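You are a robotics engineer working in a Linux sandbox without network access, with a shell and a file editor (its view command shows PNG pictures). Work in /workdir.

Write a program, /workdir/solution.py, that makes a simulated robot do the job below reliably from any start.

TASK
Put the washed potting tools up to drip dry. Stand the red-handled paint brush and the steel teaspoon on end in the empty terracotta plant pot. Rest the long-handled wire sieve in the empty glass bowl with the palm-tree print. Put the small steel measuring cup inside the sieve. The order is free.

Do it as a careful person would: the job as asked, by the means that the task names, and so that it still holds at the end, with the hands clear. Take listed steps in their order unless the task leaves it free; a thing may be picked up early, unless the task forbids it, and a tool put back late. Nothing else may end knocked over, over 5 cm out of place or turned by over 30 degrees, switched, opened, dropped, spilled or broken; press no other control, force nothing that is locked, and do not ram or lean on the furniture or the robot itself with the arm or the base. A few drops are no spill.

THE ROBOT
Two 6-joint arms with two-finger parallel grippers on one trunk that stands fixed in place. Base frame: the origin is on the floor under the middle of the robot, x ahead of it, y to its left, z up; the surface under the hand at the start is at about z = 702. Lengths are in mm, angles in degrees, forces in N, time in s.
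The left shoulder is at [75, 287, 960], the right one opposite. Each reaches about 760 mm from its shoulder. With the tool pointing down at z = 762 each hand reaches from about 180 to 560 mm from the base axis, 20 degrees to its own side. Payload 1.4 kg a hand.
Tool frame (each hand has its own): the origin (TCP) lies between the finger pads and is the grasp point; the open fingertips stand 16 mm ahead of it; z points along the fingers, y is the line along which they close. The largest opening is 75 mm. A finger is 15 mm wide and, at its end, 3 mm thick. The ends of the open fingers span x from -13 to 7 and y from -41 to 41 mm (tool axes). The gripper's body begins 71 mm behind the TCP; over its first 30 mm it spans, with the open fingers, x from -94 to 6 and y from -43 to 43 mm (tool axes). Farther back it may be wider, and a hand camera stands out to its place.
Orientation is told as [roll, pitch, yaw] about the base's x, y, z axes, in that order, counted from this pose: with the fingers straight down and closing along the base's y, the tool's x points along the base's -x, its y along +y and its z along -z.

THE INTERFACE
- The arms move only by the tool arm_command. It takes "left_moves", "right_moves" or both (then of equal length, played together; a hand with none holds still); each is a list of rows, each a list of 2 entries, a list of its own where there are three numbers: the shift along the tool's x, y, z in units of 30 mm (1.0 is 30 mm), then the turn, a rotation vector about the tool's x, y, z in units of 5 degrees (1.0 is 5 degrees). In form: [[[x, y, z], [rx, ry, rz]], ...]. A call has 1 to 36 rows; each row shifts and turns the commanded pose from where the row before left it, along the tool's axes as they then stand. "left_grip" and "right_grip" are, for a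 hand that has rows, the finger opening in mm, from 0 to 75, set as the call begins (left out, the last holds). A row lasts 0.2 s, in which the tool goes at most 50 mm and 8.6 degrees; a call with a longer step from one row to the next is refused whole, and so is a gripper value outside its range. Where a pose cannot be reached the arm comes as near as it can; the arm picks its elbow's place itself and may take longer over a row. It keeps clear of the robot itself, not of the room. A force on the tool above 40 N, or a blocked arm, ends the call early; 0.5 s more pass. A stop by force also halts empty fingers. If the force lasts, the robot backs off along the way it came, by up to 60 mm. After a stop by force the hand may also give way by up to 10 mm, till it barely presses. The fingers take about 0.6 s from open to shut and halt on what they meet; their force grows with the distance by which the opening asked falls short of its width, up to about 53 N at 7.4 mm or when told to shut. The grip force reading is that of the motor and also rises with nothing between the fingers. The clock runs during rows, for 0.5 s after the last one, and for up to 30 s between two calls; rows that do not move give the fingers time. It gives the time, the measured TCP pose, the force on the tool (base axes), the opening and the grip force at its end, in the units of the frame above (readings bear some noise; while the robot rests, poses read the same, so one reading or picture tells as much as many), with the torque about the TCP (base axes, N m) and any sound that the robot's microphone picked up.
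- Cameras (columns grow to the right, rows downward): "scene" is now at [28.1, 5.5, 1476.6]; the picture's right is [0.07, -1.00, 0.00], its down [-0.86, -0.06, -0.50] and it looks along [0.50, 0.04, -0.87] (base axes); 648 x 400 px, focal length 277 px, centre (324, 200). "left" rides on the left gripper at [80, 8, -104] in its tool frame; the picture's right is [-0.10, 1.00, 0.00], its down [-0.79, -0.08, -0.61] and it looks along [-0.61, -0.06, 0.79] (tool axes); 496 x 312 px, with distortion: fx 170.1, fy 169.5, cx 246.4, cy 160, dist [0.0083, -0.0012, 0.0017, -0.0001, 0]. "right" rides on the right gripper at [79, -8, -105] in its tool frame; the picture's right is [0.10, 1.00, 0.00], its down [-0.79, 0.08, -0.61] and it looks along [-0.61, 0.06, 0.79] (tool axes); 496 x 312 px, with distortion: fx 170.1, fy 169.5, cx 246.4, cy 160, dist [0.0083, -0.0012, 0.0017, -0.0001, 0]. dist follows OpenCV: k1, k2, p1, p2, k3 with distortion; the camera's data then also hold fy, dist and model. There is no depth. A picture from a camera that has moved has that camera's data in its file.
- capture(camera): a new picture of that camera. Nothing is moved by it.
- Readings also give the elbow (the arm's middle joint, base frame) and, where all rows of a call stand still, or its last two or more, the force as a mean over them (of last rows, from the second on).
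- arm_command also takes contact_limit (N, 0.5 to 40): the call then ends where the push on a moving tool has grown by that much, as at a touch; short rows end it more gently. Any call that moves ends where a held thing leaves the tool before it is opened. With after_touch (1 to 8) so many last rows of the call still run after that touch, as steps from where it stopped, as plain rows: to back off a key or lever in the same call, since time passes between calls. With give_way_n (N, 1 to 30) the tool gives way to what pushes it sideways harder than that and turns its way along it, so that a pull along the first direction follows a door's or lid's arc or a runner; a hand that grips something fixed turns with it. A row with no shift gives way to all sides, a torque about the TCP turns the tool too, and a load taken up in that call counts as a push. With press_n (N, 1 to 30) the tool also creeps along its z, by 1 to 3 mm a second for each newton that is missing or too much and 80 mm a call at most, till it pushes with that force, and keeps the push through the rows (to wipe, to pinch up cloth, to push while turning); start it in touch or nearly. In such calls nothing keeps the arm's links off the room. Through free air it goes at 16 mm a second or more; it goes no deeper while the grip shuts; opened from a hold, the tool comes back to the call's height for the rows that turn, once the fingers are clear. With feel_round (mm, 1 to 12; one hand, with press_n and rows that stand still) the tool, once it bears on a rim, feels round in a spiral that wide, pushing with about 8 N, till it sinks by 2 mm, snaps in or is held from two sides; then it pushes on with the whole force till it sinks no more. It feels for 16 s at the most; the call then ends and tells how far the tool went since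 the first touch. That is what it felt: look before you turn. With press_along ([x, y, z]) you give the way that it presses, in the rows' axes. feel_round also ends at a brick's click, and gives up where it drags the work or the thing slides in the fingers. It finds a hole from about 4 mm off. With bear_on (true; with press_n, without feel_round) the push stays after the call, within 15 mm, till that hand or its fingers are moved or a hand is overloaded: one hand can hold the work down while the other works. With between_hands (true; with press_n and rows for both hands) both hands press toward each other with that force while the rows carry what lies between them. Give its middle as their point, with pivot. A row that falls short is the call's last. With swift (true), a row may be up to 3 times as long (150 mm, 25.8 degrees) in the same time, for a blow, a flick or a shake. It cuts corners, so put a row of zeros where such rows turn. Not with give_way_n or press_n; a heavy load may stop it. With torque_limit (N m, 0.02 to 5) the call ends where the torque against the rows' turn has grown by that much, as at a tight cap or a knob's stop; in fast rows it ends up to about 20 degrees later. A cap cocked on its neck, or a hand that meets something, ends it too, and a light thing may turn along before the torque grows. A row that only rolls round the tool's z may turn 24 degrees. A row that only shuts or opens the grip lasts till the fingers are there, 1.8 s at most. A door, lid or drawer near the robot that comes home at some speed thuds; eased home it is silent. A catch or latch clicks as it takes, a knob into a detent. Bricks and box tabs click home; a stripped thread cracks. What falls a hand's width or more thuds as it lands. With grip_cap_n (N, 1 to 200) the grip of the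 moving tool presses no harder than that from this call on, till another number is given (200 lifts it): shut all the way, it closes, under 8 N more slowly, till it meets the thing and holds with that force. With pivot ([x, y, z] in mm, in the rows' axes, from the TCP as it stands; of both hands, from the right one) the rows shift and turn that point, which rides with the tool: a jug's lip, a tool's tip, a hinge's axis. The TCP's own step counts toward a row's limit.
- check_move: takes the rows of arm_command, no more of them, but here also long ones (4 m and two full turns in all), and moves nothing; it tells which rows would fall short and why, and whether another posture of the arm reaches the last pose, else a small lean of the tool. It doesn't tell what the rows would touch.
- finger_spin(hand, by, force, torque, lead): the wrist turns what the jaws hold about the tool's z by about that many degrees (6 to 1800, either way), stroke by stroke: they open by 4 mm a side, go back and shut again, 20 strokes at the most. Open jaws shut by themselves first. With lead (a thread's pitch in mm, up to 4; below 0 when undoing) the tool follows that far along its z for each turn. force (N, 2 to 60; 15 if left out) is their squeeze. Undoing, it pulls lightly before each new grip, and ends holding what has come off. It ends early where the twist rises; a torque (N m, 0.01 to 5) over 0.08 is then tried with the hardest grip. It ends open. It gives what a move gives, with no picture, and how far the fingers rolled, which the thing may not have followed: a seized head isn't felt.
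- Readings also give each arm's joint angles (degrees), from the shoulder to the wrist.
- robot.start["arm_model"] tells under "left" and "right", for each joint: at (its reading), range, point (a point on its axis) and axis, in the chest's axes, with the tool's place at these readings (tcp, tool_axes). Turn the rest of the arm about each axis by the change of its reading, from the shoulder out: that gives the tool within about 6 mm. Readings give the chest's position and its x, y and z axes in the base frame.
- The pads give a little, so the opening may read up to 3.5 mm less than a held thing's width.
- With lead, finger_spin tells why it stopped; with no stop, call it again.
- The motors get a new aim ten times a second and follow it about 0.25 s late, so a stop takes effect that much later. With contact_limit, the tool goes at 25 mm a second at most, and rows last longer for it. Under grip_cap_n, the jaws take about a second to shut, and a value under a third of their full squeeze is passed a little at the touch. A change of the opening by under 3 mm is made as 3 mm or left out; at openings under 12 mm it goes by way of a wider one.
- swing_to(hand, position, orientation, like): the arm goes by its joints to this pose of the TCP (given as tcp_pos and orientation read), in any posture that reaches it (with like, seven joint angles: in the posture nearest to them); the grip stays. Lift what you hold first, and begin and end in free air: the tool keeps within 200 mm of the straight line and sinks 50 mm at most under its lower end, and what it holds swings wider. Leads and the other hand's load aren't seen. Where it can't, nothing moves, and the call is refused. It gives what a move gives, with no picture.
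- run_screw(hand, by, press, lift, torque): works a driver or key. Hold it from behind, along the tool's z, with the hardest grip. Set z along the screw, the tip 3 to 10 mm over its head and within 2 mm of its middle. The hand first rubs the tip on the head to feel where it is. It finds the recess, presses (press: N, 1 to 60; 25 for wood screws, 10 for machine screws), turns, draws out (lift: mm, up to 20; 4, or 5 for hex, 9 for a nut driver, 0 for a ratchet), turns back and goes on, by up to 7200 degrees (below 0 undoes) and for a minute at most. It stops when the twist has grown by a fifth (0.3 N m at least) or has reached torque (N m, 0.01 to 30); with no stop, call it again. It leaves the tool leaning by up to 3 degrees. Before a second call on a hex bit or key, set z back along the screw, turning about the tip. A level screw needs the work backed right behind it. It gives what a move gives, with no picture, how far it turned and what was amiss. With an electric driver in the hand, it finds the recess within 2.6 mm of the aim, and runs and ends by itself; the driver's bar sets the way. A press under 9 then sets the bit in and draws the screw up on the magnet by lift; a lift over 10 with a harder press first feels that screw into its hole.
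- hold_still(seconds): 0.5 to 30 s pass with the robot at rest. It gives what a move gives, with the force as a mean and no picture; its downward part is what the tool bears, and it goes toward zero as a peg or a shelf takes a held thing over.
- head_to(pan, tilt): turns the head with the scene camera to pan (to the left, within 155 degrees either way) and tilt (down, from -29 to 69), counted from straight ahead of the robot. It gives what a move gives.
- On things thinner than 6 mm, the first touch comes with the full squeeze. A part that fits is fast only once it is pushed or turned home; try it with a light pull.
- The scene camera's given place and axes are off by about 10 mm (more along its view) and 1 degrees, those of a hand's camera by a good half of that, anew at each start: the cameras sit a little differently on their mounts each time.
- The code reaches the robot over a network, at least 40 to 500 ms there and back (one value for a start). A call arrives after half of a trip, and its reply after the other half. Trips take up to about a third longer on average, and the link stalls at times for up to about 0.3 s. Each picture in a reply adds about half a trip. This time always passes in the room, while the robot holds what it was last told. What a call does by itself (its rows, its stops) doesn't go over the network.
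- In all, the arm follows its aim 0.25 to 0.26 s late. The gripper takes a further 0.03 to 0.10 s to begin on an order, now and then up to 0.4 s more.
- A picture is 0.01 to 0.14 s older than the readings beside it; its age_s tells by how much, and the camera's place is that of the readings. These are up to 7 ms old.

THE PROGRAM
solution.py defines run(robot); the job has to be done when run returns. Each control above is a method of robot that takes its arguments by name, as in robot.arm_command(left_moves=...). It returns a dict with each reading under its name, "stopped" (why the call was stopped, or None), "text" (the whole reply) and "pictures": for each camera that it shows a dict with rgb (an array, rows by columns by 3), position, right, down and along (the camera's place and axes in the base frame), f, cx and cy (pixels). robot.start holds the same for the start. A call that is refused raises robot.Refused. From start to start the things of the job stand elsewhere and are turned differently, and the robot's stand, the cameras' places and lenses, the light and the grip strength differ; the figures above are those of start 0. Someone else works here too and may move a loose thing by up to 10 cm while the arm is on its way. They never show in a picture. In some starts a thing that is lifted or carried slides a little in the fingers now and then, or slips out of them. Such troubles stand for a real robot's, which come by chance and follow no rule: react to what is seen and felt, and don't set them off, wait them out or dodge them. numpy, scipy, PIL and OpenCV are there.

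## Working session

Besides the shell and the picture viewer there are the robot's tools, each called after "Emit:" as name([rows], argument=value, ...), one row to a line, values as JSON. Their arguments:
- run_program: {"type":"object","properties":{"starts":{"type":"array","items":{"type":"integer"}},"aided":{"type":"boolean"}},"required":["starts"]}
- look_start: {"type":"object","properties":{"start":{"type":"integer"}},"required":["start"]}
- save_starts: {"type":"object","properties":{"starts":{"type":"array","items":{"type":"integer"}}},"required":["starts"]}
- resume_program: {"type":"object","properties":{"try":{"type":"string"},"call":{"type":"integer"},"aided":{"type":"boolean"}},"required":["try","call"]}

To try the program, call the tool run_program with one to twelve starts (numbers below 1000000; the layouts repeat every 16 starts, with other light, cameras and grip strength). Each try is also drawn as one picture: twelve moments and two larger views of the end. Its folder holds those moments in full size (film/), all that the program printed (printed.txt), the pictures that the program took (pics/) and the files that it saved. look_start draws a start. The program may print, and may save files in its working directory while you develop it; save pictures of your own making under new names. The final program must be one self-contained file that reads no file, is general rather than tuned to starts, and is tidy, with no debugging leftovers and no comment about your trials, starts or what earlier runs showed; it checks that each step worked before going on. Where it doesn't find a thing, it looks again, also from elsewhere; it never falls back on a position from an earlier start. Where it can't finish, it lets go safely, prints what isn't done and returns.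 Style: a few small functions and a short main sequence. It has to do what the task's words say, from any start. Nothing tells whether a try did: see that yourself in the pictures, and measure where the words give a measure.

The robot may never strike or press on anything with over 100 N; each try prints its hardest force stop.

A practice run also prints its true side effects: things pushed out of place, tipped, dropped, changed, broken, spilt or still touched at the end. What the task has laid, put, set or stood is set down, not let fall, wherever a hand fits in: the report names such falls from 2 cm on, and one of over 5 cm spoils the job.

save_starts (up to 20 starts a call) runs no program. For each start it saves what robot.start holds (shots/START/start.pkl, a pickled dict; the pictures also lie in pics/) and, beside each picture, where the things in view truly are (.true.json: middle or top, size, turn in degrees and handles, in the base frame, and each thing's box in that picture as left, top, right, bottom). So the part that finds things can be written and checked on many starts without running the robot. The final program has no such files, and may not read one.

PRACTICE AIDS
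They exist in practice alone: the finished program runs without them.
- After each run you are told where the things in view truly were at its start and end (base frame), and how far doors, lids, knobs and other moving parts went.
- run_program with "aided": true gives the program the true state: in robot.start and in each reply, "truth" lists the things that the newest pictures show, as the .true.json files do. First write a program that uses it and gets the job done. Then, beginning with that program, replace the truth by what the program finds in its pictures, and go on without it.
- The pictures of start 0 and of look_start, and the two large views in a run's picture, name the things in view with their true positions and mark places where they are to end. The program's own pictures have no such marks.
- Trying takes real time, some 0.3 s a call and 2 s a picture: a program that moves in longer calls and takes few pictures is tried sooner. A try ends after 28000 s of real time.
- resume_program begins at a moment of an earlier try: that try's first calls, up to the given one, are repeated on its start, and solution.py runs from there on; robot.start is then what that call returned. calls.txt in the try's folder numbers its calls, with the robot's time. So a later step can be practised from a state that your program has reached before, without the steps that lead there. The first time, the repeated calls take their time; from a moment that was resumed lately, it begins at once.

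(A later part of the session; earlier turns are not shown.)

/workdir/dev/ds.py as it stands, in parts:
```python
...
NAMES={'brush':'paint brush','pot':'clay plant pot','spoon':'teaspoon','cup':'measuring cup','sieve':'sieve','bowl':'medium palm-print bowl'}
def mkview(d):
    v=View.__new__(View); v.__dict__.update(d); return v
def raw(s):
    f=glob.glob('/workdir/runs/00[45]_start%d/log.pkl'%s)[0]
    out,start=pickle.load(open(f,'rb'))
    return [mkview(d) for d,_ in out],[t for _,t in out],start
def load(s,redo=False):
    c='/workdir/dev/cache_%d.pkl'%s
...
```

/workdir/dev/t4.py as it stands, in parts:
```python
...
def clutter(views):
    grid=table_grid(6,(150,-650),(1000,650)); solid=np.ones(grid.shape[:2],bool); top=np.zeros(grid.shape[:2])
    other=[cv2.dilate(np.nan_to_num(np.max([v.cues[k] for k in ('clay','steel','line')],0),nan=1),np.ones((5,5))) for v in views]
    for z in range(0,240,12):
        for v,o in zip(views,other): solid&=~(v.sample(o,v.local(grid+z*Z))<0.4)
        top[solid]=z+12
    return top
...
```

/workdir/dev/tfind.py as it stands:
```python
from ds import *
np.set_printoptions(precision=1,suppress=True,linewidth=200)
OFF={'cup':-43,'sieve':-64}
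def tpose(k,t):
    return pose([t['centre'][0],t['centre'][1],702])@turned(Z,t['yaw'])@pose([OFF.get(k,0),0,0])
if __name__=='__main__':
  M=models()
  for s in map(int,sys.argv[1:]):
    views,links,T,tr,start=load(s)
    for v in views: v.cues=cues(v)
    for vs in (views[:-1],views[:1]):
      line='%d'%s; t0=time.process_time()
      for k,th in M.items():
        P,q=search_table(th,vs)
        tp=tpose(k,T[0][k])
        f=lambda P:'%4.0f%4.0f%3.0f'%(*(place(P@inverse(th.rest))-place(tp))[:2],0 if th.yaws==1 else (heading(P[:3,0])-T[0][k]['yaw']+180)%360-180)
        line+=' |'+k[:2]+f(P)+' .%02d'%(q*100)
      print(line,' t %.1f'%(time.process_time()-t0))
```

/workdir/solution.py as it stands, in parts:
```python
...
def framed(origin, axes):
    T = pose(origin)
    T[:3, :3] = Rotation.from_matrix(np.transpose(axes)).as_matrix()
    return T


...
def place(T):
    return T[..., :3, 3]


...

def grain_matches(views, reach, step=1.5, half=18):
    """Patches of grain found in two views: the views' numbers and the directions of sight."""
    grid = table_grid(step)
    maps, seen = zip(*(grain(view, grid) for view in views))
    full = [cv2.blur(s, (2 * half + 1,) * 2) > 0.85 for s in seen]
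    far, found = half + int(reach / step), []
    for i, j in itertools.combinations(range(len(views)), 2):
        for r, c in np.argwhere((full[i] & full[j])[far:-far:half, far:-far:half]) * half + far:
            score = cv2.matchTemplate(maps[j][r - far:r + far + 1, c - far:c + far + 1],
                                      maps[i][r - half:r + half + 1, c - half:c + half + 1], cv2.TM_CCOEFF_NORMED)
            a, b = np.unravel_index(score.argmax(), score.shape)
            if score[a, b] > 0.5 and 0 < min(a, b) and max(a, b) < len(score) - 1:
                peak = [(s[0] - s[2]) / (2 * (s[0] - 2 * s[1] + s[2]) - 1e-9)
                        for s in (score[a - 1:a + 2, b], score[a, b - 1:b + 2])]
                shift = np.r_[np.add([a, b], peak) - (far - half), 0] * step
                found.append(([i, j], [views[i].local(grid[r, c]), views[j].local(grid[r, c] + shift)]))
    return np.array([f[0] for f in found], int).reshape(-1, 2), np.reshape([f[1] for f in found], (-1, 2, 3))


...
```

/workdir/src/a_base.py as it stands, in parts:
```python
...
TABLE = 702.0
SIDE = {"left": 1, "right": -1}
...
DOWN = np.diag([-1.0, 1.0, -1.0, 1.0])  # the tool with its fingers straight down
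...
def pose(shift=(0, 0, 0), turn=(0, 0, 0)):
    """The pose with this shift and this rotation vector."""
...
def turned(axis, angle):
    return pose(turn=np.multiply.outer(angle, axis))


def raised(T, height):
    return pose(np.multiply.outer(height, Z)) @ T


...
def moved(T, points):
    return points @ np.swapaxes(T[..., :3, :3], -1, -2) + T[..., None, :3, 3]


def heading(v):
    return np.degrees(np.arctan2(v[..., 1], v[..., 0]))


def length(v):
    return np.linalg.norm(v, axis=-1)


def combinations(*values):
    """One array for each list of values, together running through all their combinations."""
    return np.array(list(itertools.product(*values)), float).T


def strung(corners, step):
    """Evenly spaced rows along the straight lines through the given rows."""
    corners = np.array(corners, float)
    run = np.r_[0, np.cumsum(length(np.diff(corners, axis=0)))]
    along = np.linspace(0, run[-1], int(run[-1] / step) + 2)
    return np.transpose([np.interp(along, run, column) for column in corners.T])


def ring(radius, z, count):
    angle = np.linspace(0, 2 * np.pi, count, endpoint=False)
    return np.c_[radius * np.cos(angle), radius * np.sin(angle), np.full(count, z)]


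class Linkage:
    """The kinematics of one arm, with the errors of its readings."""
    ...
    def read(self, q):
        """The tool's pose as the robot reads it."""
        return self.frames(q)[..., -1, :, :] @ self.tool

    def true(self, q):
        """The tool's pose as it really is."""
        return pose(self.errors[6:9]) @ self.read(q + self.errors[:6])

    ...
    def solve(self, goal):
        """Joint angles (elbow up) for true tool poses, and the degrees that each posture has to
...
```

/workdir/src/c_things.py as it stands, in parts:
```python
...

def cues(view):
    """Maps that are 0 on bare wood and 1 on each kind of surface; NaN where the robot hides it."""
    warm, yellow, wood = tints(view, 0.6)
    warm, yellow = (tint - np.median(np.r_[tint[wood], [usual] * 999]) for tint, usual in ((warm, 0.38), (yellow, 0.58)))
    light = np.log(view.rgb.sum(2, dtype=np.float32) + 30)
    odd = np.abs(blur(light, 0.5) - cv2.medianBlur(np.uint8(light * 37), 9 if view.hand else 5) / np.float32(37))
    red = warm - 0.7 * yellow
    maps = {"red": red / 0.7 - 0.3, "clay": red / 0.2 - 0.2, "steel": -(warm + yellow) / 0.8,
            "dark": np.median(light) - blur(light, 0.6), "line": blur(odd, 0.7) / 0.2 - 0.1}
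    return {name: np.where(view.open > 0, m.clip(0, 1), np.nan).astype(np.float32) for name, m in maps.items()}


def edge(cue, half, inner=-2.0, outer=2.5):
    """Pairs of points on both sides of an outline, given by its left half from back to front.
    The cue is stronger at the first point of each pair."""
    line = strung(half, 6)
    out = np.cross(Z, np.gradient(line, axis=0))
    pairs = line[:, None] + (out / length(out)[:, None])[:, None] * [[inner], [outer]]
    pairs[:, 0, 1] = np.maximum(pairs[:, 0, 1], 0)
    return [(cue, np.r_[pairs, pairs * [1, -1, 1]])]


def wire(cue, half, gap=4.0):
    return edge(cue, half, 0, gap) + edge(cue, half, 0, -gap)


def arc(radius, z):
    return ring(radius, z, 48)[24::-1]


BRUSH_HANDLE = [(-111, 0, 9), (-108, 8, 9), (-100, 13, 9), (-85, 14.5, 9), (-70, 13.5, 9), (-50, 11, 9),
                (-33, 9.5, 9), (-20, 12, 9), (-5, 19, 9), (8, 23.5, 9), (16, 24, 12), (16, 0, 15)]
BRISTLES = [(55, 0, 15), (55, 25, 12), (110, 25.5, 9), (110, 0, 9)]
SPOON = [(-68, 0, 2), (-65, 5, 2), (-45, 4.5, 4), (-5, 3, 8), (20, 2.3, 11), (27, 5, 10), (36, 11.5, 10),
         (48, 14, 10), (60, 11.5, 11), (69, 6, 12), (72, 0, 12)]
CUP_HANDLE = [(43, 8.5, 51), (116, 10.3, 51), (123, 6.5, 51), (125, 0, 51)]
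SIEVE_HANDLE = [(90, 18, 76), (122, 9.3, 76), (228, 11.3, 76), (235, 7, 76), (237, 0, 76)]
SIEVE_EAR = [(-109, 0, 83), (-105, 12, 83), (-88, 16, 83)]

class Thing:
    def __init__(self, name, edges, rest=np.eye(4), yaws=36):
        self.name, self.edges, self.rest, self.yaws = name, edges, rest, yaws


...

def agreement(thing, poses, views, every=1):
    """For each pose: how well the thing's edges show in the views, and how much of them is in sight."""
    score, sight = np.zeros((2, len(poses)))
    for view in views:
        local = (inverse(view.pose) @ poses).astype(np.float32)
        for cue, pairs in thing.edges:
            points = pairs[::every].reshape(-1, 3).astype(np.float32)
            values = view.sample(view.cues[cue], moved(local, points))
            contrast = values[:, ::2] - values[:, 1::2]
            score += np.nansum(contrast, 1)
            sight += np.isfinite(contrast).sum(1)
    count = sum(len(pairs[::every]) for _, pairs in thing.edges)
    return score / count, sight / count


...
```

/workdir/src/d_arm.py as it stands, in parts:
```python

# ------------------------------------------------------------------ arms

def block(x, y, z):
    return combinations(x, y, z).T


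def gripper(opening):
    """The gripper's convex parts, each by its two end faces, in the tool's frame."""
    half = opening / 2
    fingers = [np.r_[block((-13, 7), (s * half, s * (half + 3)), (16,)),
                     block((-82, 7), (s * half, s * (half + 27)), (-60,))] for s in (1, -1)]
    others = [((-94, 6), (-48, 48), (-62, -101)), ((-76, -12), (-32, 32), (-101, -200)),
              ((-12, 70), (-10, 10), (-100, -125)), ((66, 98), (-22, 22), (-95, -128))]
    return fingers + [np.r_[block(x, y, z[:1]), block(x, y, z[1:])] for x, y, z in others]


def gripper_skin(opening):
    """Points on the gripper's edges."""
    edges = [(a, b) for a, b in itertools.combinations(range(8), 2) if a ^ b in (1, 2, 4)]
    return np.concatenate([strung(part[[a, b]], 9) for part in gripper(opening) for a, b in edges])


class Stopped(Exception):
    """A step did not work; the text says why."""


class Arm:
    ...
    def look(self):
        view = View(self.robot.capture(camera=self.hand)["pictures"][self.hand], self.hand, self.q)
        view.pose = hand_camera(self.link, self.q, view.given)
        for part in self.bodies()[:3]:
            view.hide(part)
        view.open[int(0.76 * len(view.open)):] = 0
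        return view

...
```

View /tmp/m.png

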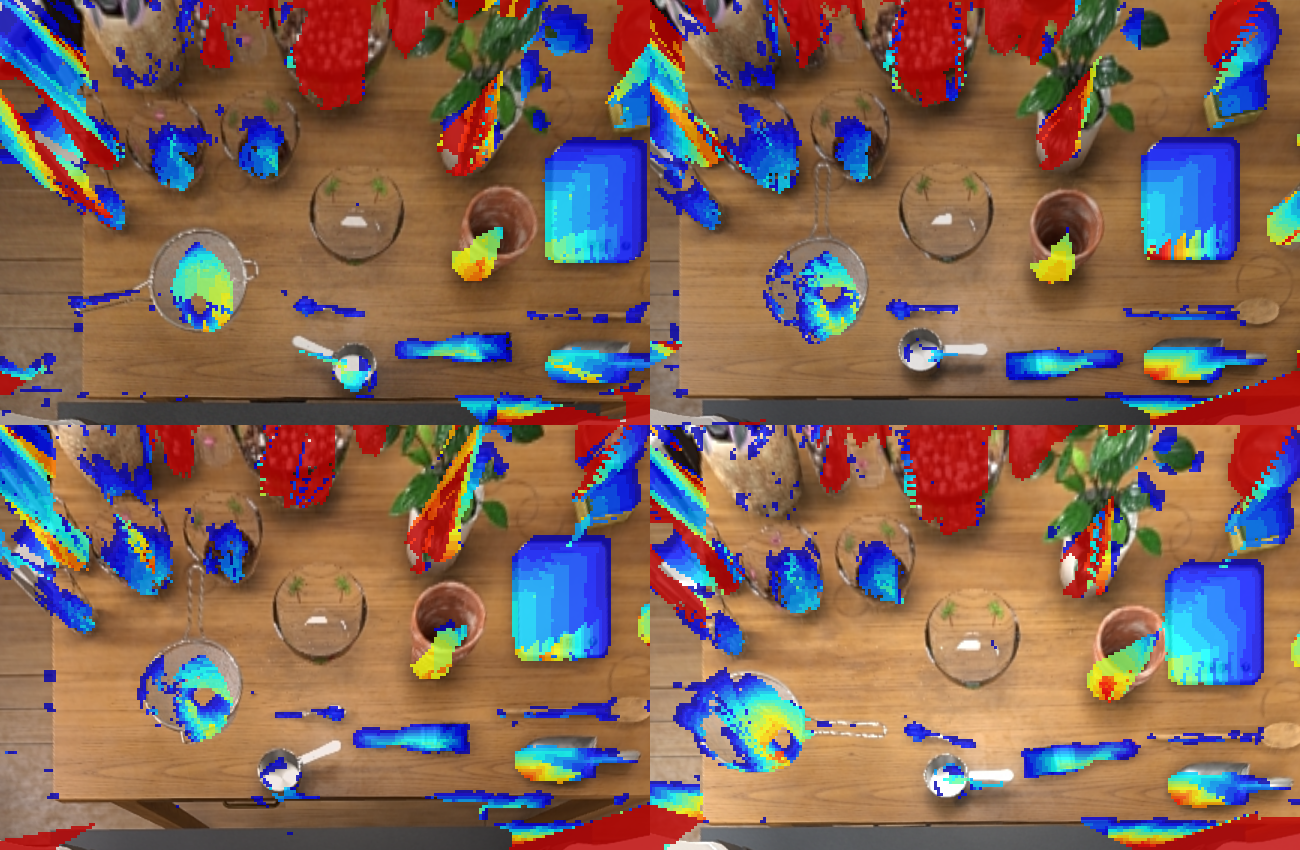

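```bash
cd /workdir && python - <<'EOF'
s=open('src/c_things.py').read()
a=s.index("class Thing:"); b=s.index("def agreement(")
s=s[:a]+'''def revolved(profile):
    return np.concatenate([ring(radius, z, int(1.5 * radius) + 1) for radius, z in strung(profile, 4)])


def filled(half, count=5):
    return np.concatenate([strung(half, 4) * [1, y, 1] for y in np.linspace(-1, 1, count)])


def grasps(spots, opening):
    """Tool poses in a thing's frame with their costs.  Each spot gives a place along the thing's
    handle, the height of the fingertips and a cost; the fingers close across the handle."""
    spot, yaw, tilt, cant = combinations(range(len(spots)), (0, 180), range(-30, 31, 10), range(-24, 25, 8))
    x, z, cost = np.array(spots, float)[spot.astype(int)].T
    tools = turned(Z, yaw) @ turned(Y, tilt) @ turned(X, cant) @ DOWN @ pose((3, 0, -13))
    tips = moved(tools, block((-10, 4), (-opening / 2, opening / 2), (16,)))[..., 2].min(1)
    return pose(np.c_[x, 0 * x, z - tips]) @ tools, cost + (tilt / 30) ** 2 + (cant / 12) ** 2


def on_end(skin, ends):
    """Poses in the pot's frame, with their costs, of a thing that stands on one of its ends."""
    end, side, lean, spin = combinations(range(len(ends)), range(0, 360, 15), (2, 10, 18), range(0, 360, 30))
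    x, z, cost = np.array(ends, float)[end.astype(int)].T
    poses = (turned(Z, side) @ pose(4 * X) @ turned(Y, lean) @ turned(Z, spin) @ turned(Y, 90 * np.sign(x))
             @ pose(-np.c_[x, 0 * x, z]))
    return raised(poses, 10 - moved(poses, skin)[..., 2].min(1)), cost + ((18 - lean) / 16) ** 2 + 0.3 * np.sin(np.radians(spin)) ** 2


def nested(centre, own_centre, tilts):
    """Poses in a round vessel's frame, with their costs, of a thing that turns about a centre."""
    side, tilt = combinations(range(0, 360, 5), tilts)
    return pose(centre * Z) @ turned(Z, side) @ turned(Y, tilt) @ pose(-own_centre * Z), np.abs(tilt - tilts[0]) / 5


class Thing:
    """A thing's looks and shape, how it rests, how it may be held and where it is."""

    def __init__(self, name, edges, skin, rest=np.eye(4), opening=None, spots=None, goals=None):
        self.name, self.edges, self.skin, self.rest = name, edges, skin, rest
        self.opening, self.goals = opening, goals
        self.grasps = spots and grasps(spots, opening)
        self.yaws = 36 if spots else 1
        self.pose = None


def models():
    brush = np.concatenate([filled(BRUSH_HANDLE[:-1] + BRISTLES[1:3], 11) * [1, 1, 0] + z * Z for z in (1, 16)])
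    spoon = filled(SPOON)
    return {
        "pot": Thing("plant pot", edge("clay", arc(61, 111), -3, 3) + edge("clay", arc(41, 4), -3, 3) + edge("dark", arc(54, 115)),
                     revolved([(0, 9), (32, 9), (53, 115), (61, 113)])),
        "bowl": Thing("glass bowl", edge("line", arc(83, 77), 0, 7) + edge("line", arc(83, 77), 0, -20),
                      revolved([(0, 8), (40, 10), (70, 40), (81, 81), (84, 81)])),
        "brush": Thing("brush", edge("red", BRUSH_HANDLE) + edge("dark", BRISTLES), brush,
                       opening=55, spots=[(-75, 2, 0.3), (-35, 2, 0)], goals=on_end(brush, [(110, 9, 0)])),
        "spoon": Thing("teaspoon", edge("steel", SPOON), spoon,
                       opening=26, spots=[(10, 0, 0), (-25, 0, 1)], goals=on_end(spoon, [(-68, 2, 0), (72, 11, 0)])),
        "cup": Thing("measuring cup", edge("steel", arc(40, 51)[:-2]) + edge("steel", CUP_HANDLE),
                     np.r_[revolved([(0, 1), (34, 1), (40, 51)]), filled(CUP_HANDLE)],
                     opening=45, spots=[(110, 38, 0)], goals=nested(82, 70, (-16, -20))),
        "sieve": Thing("sieve", edge("steel", arc(88, 82), -4, 4) + wire("steel", SIEVE_HANDLE)
                       + wire("line", SIEVE_HANDLE) + wire("steel", SIEVE_EAR),
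                       np.r_[revolved([(0, 0), (31, 6), (58, 24), (76, 51), (82, 82), (86, 82)]), filled(SIEVE_HANDLE), filled(SIEVE_EAR)],
                       rest=pose(80 * Z) @ turned(Y, 5.2) @ pose(-80 * Z),
                       opening=45, spots=[(135, 60, 0), (165, 60, 0.4), (200, 60, 1)], goals=nested(91, 82, (3, 0, -4))),
    }


'''+s[b:]
open('src/c_things.py','w').write(s)
s=open('src/d_arm.py').read()
a=s.index("def gripper_skin"); b=s.index("class Stopped")
s=s[:a]+'''def gripper_skin(opening):
    """Points all over the gripper."""
    rows = []
    for part in gripper(opening):
        for face in strung(part.reshape(2, 12), 24).reshape(-1, 4, 3):
            rows.append(strung(face[[0, 1, 3, 2, 0]], 12) if length(face[0] - face[3]) > 30 else face)
    return np.concatenate(rows)


'''+s[b:]
a=s.index("def block("); b=s.index("def gripper(")
blk=s[a:b]; s=s[:a]+s[b:]
s=s.replace("((-76, -12), (-32, 32), (-101, -200))","((-76, -12), (-32, 32), (-101, -260))")
open('src/d_arm.py','w').write(s)
s=open('src/a_base.py').read()
s=s.replace("def strung(",blk+"def strung(")
open('src/a_base.py','w').write(s)
EOF
cat > src/e_plan.py <<'EOF'


# ------------------------------------------------------------------ planning

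class Relief:
    """The heights of what stands on the table, swollen by several margins."""
    LOW, SIZE, STEP, MARGINS = np.array([0, -900]), (400, 600), 3, (3, 6, 9, 15, 24)

    def __init__(self, points):
        top = np.zeros(self.SIZE, np.float32)
        np.maximum.at(top, self.cells(points), points[:, 2])
        disks = [cv2.getStructuringElement(cv2.MORPH_ELLIPSE, (2 * m // self.STEP + 1,) * 2) for m in self.MARGINS]
        self.tops = np.stack([cv2.dilate(top, disk) + m for disk, m in zip(disks, self.MARGINS)], -1)

    def cells(self, points):
        cells = ((points[..., :2] - self.LOW) / self.STEP).astype(int).clip(0, np.subtract(self.SIZE, 1))
        return cells[..., 0], cells[..., 1]

    def crowding(self, points):
        """For each set of points, how many of the margins it violates (5: it all but touches)."""
        return (points[..., 2:] < self.tops[self.cells(points)]).any(-2).sum(-1)


CROWDING_COST = np.array([0, 0.2, 0.7, 1.5, 3, np.inf])


def reach_cost(link, tools):
    spare = np.minimum(link.solve(tools)[1], link.solve(raised(tools, 60))[1] + 3)
    return np.where(spare > 1, 8 / (np.abs(spare) + 2), np.inf)


def room_cost(tools, opening, solid, clutter):
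    skin = moved(tools, gripper_skin(opening))
    low = skin[..., 2].min(-1, where=gripper_skin(opening)[:, 2] < -30, initial=np.inf) < TABLE + 10
    return np.where(low, np.inf, CROWDING_COST[solid.crowding(skin)] + 0.4 * clutter.crowding(skin))


def cheapest(cost, extra):
    """The index with the least sum of its cost and its extra cost, which is slow to work out."""
    order, found = np.argsort(cost), (np.inf, None)
    for first in range(0, min(len(order), 20000), 500):
        batch = order[first:first + 500]
        if cost[batch[0]] >= found[0]:
            break
        total = cost[batch] + extra(batch)
        found = min(found, (total.min(), batch[total.argmin()]), key=lambda pair: pair[0])
    return found
EOF
cat > dev/tplan.py <<'EOF'
from tfind import *
import json
def layout(s):
    st=pickle.load(open('/workdir/shots/%d/start.pkl'%s,'rb'))
    f=[x for x in glob.glob('/workdir/shots/%d/**/*scene*.true.json'%s,recursive=True)][0]
    J=json.load(open(f)); J=J if isinstance(J,list) else J.get('things',J)
    T={t['name']:t for t in J}
    return st,T
def relief(M,keys): return Relief(np.concatenate([moved(M[k].pose,M[k].skin) for k in keys]+[np.zeros((1,3))]))
def direct(M,links,k,c,verbose=True):
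    th=M[k]; g,gc=th.grasps; Q,qc=th.goals; Q=M[c].pose@Q
    solid=relief(M,[x for x in M if x!=k]); others=relief(M,[x for x in M if x not in (k,c) and not (k=='cup' and x=='bowl')]); none=relief(M,[])
    qc=qc+np.minimum(CROWDING_COST[others.crowding(moved(Q,th.skin[::3]))],np.inf)
    out=[]
    for h,l in links.items():
        pc=gc+reach_cost(l,th.pose@g)+room_cost(th.pose@g,th.opening,solid,none)
        ok=np.flatnonzero(np.isfinite(pc))
        if not len(ok): out.append((np.inf,h,'nopick')); continue
        tools=(Q[:,None]@g[ok]).reshape(-1,4,4)
        cost=(qc[:,None]+pc[ok]).ravel()+reach_cost(l,tools)
        tot,i=cheapest(cost,lambda b:room_cost(tools[b],th.opening,solid,none))
        if i is None or not np.isfinite(tot): out.append((np.inf,h,'noplace')); continue
        out.append((tot,h,ok[i%len(ok)],i//len(ok),Q[i//len(ok)]))
    return min(out,key=lambda o:o[0]) if np.isfinite(min(o[0] for o in out)) else (np.inf,[o[2] for o in out])
if __name__=='__main__':
  M=models(); print(len(gripper_skin(30)),{k:len(t.skin) for k,t in M.items()})
  for s in range(16):
    st,T=layout(s); links={h:Linkage(st,h) for h in SIDE}
    for k in M: M[k].pose=tpose(k,T[NAMES[k]])@M[k].rest
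    line='%2d'%s; t0=time.time()
    for k,c in (('spoon','pot'),('sieve','bowl'),('cup','sieve'),('brush','pot')):
        r=direct(M,links,k,c); th=M[k]
        if np.isfinite(r[0]):
            g=th.grasps[0][r[2]]; z=g[:3,2]
            tz=(r[4]@g)[:3,2]
            line+=' |%s %s %.1f x%4.0f t%3.0f c%3.0f h%4.0f p%3.0f'%(k[:2],r[1][0],r[0],g[0,3],np.degrees(np.arcsin(z[0])),np.degrees(np.arcsin(z[1])),heading(r[4][:3,0]*(1 if c!='pot' else np.sign(r[4][2,0]))),np.degrees(np.arccos(-tz[2])))
            th.pose=r[4]
        else:
            line+=' |%s %-31s'%(k[:2],' '.join(r[1]))
            if k=='sieve': th.pose=M['bowl'].pose@pose(9*Z)@turned(Z,130-heading(M['bowl'].pose[:3,0]))
    print(line,'%.1fs'%(time.time()-t0))
EOF
cd dev; python tplan.py
```

```text
873 {'pot': 2208, 'bowl': 2549, 'brush': 1298, 'spoon': 195, 'cup': 1113, 'sieve': 3007}
 0 |sp noplace noplace                 |si l 0.7 x 138 t  0 c  0 h 140 p  3 |cu r 1.5 x 105 t 10 c -8 h 105 p 25 |br r 0.7 x -34 t 10 c -0 h  35 p 62 2.3s
 1 |sp r 5.2 x -27 t 20 c -0 h  35 p 60 |si l 0.7 x 140 t-10 c  0 h 145 p 13 |cu r 1.6 x 119 t-30 c  0 h-156 p 16 |br nopick noplace                  1.5s
 2 |sp l 3.5 x -27 t 20 c -0 h -50 p 60 |si l 0.7 x 130 t 10 c  0 h  85 p  7 |cu l 1.1 x 107 t  0 c  0 h-141 p 18 |br noplace noplace                 1.7s
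 3 |sp r 4.9 x  14 t-30 c -8 h  33 p 43 |si l 3.1 x 130 t 10 c-16 h  90 p 17 |cu r 2.6 x 119 t-30 c  0 h-151 p 13 |br noplace noplace                 1.5s
 4 |sp l 4.8 x -27 t 20 c -8 h -23 p 61 |si l 2.2 x 128 t 20 c -8 h  90 p 19 |cu r 1.6 x 119 t-30 c  0 h-151 p 13 |br noplace noplace                 2.1s
 5 |sp r 3.1 x -27 t 20 c -0 h  -7 p 60 |si l 8.4 x 191 t 27 c-24 h 100 p 36 |cu l 6.3 x 109 t -9 c 24 h-151 p 28 |br noplace noplace                 1.4s
 6 |sp r 5.9 x  14 t-30 c -8 h  64 p 43 |si l 2.2 x 128 t 20 c -8 h  90 p 19 |cu r 1.6 x 119 t-30 c  0 h-151 p 13 |br noplace noplace                 2.1s
 7 |sp r 4.7 x -29 t 30 c -8 h  20 p 50 |si l 0.8 x 142 t-20 c  0 h 150 p 23 |cu r 1.6 x 119 t-30 c  0 h-156 p 16 |br noplace noplace                 1.4s
 8 |sp r 9.9 x -29 t 29 c 16 h   7 p 52 |si l 7.3 x 158 t 18 c 24 h-150 p 29 |cu r 6.6 x 119 t-27 c 24 h-115 p 30 |br nopick noplace                  1.1s
 9 |sp noplace noplace                 |si l 2.2 x 128 t 20 c -8 h  90 p 19 |cu r 1.6 x 119 t-30 c  0 h-151 p 13 |br r 0.6 x -34 t 10 c -0 h  40 p 62 2.3s
10 |sp r 4.6 x  14 t-30 c  8 h -27 p 43 |si l 5.9 x 126 t 27 c-24 h  90 p 36 |cu r 2.5 x 119 t-30 c  0 h-151 p 13 |br noplace noplace                 1.5s
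11 |sp l 10.5 x -27 t 20 c -0 h -10 p 61 |si l 0.6 x 132 t  0 c  0 h-150 p  3 |cu r 1.7 x 115 t-10 c  8 h -91 p 12 |br noplace noplace                 2.6s
12 |sp l 3.9 x -27 t 20 c -0 h -28 p 60 |si l 0.9 x 130 t 10 c  0 h  85 p  7 |cu r 1.4 x 107 t  0 c -8 h 149 p 16 |br noplace noplace                 1.9s
13 |sp noplace noplace                 |si l 5.9 x 126 t 27 c-24 h  90 p 36 |cu r 2.6 x 119 t-30 c  0 h-151 p 13 |br r 1.1 x -74 t 10 c -0 h  -5 p 62 1.1s
14 |sp noplace noplace                 |si l 0.7 x 132 t  0 c  0 h  95 p  3 |cu l 1.7 x 107 t  0 c  8 h-146 p 20 |br r 0.7 x -34 t 10 c -0 h  -1 p 62 2.5s
15 |sp l 5.0 x  12 t-20 c  0 h -85 p 52 |si l 0.6 x 138 t  0 c  0 h 145 p  3 |cu l 1.3 x 109 t-10 c  0 h-151 p  5 |br noplace noplace                 2.2s
```

```bash
cd /workdir && cat > src/b_cam.py <<'EOF'


# ------------------------------------------------------------------ cameras

def blur(image, sigma):
    return cv2.GaussianBlur(image, (0, 0), sigma)


def tints(rgb, sigma):
    """Red over green and green over blue as logarithms, and where they could be wood's."""
    red, green, blue = np.moveaxis(np.log(blur(rgb.astype(np.float32), sigma) + 6), -1, 0)
    warm, yellow = red - green, green - blue
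    return warm, yellow, (warm > 0.08) & (yellow > 0.7 * warm) & (red > np.log(50))


def cues(rgb, line_width):
    """Maps of a picture that are 1 on one kind of surface each, and 0 on others."""
    warm, yellow, wood = tints(rgb, 0.6)
    warm, yellow = (tint - np.median(np.r_[tint[wood], [usual] * 999]) for tint, usual in ((warm, 0.38), (yellow, 0.58)))
    red, light = warm - 0.7 * yellow, np.log(rgb.sum(2, dtype=np.float32) + 30)
    odd = np.abs(blur(light, 0.5) - cv2.medianBlur(np.uint8(light * 37), line_width) / np.float32(37))
    maps = {"red": red / 0.7 - 0.3, "clay": red / 0.2 - 0.2, "steel": -(warm + yellow) / 0.8,
            "dark": np.median(light) - blur(light, 0.6), "line": blur(odd, 0.7) / 0.2 - 0.1,
            "wood": cv2.erode(np.float32(tints(rgb, 1.2)[2]), np.ones((5, 5)), borderValue=0), "light": light / 7}
    return {name: np.float32(values.clip(0, 1)) for name, values in maps.items()}


class View:
    """One picture, with the pose of its camera and the posture of the arm that carries it."""

    def __init__(self, picture, hand=None, q=None):
        self.cues, self.hand, self.q = cues(np.asarray(picture["rgb"]), 9 if hand else 5), hand, q
        self.given = self.pose = framed(picture["position"], [picture[axis] for axis in ("right", "down", "along")])
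        self.focal = float(picture["f"]), float(picture.get("fy", picture["f"]))
        self.centre = float(picture["cx"]) - 0.5, float(picture["cy"]) - 0.5
        self.dist = [float(k) for k in picture.get("dist", [0] * 4)[:4]]

    def local(self, points):
        return (points - place(self.pose)) @ self.pose[:3, :3]

    def pixels(self, local):
        """Where points, given in the camera's frame, appear."""
        depth = np.maximum(local[..., 2], 1)
        x, y = (np.clip(local[..., i] / depth, -2, 2) for i in (0, 1))
        if any(self.dist):
            k1, k2, p1, p2 = self.dist
            r = x * x + y * y
            swell = 1 + r * (k1 + k2 * r) + 2 * p1 * y + 2 * p2 * x
            x, y = x * swell + p2 * r, y * swell + p1 * r
        return [np.float32(v * f + c) for v, f, c in zip((x, y), self.focal, self.centre)]

    def sample(self, image, local):
        """The image's values at a two-dimensional array of points; NaN where they are not seen."""
        return cv2.remap(image, *self.pixels(local), cv2.INTER_LINEAR, borderValue=np.nan)

    def hide(self, points):
        """Blanks out the convex body with these points."""
        local = self.local(points)
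        if local[:, 2].min() > 20:
            hull = cv2.convexHull(np.stack(self.pixels(local), -1).round().astype(np.int32))
            for image in self.cues.values():
                cv2.fillConvexPoly(image, hull, np.nan)
                cv2.polylines(image, [hull], True, np.nan, 4)


def table_grid(step, low=(150, -600), high=(850, 600)):
    x, y = np.meshgrid(*(np.arange(a, b, step) for a, b in zip(low, high)), indexing="ij")
    return np.stack([x, y, np.full(x.shape, TABLE)], -1)


def grain(view, grid):
    """The wood grain as from straight above, and where it is seen well."""
    offset = grid - place(view.pose)
    steep = length(offset[..., :2]) < 1.3 * -offset[..., 2]
    seen = np.float32((view.sample(view.cues["wood"], view.local(grid)) > 0.99) & steep)
    light = 7 * np.nan_to_num(view.sample(view.cues["light"], view.local(grid))) * seen
    fine, coarse = (blur(light, sigma) / (blur(seen, sigma) + 1e-4) for sigma in (0.8, 5))
    return np.clip(fine - coarse, -0.08, 0.08) * seen, seen


EOF
python - <<'EOF'
old=open('/workdir/solution.py').read()
a=old.index("def grain_matches("); b=old.index("\n\n# ------------------------------------------------------------------ arms")
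open('/workdir/src/b_cam.py','a').write(old[a:b]+'''

def find_clutter(views):
    """Points on top of whatever is not bare wood: no view sees the table through them."""
    grid = table_grid(5, high=(950, 600))
    others = [cv2.dilate(np.nan_to_num(np.max([view.cues[cue] for cue in ("clay", "steel", "line")], 0), nan=1),
                         np.ones((5, 5))) for view in views]
    solid = np.ones(grid.shape[:2], bool)
    for _ in range(8):
        for view, other in zip(views, others):
            solid &= ~(view.sample(other, view.local(grid)) < 0.4)
        grid[solid] += 12 * Z
    return grid[grid[..., 2] > TABLE + 12]
''')
s=open('/workdir/src/c_things.py').read()
a=s.index("def cues(view):"); b=s.index("def edge(")
s=s[:a]+s[b:]
open('/workdir/src/c_things.py','w').write(s)
s=open('/workdir/src/d_arm.py').read()
s=s.replace("""        view.open[int(0.76 * len(view.open)):] = 0
""","""        for image in view.cues.values():
            image[int(0.76 * len(image)):] = np.nan
""")
open('/workdir/src/d_arm.py','w').write(s)
s=open('/workdir/dev/ds.py').read()
s=s.replace("""    v=View.__new__(View); v.__dict__.update(d); return v
""","""    v=View.__new__(View); v.__dict__.update(d)
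    if 'open' in d:
        v.cues=cues(v.rgb,9 if v.hand else 5); v.focal=v.focal.tolist(); v.centre=v.centre.tolist(); v.dist=v.dist.tolist()[:4]
        for c in v.cues.values(): c[v.open==0]=np.nan
    return v
""")
open('/workdir/dev/ds.py','w').write(s)
EOF
cd dev; sed -i '/v.cues=cues(v)/d' tfind.py tune.py; python ds.py 22; python tfind.py 22; sed -n '/^class Arm/,$p' ../src/d_arm.py | head -5
```

```text
22 cal 7.1s [324 103  71  51 223 113  59  58  85 100 133 158 110]
   left [-0.7 -0.5  0.7  0.6 -0.2  1.   0.4  3.3 -3.6 -3.5 -1.1  1.8 -0.1  0.1  0.1]
   right [ 0.8 -0.6  0.3 -2.2 -0.  -1.3 -6.4  2.2 -1.3  2.4  1.3 -6.1  0.2  0.  -0.2]
22 |po   0   8  0 .27 |bo  -2   8  0 .34 |br  -0   8  1 .55 |sp  -2   8  1 .37 |cu  -2   4  1 .42 |si  -1   5  1 .18  t 5.3
22 |po   1   7  0 .25 |bo  -2   9  0 .40 |br  -1   7  0 .45 |sp  -2   7  2 .23 |cu  -3   5  1 .31 |si  -3   7  0 .19  t 4.2
class Arm:
    """Moves one arm through joint postures and keeps track of where it is and was sent."""

    def __init__(self, robot, hand):
        self.robot, self.hand, self.link = robot, hand, Linkage(robot.start, hand)
```

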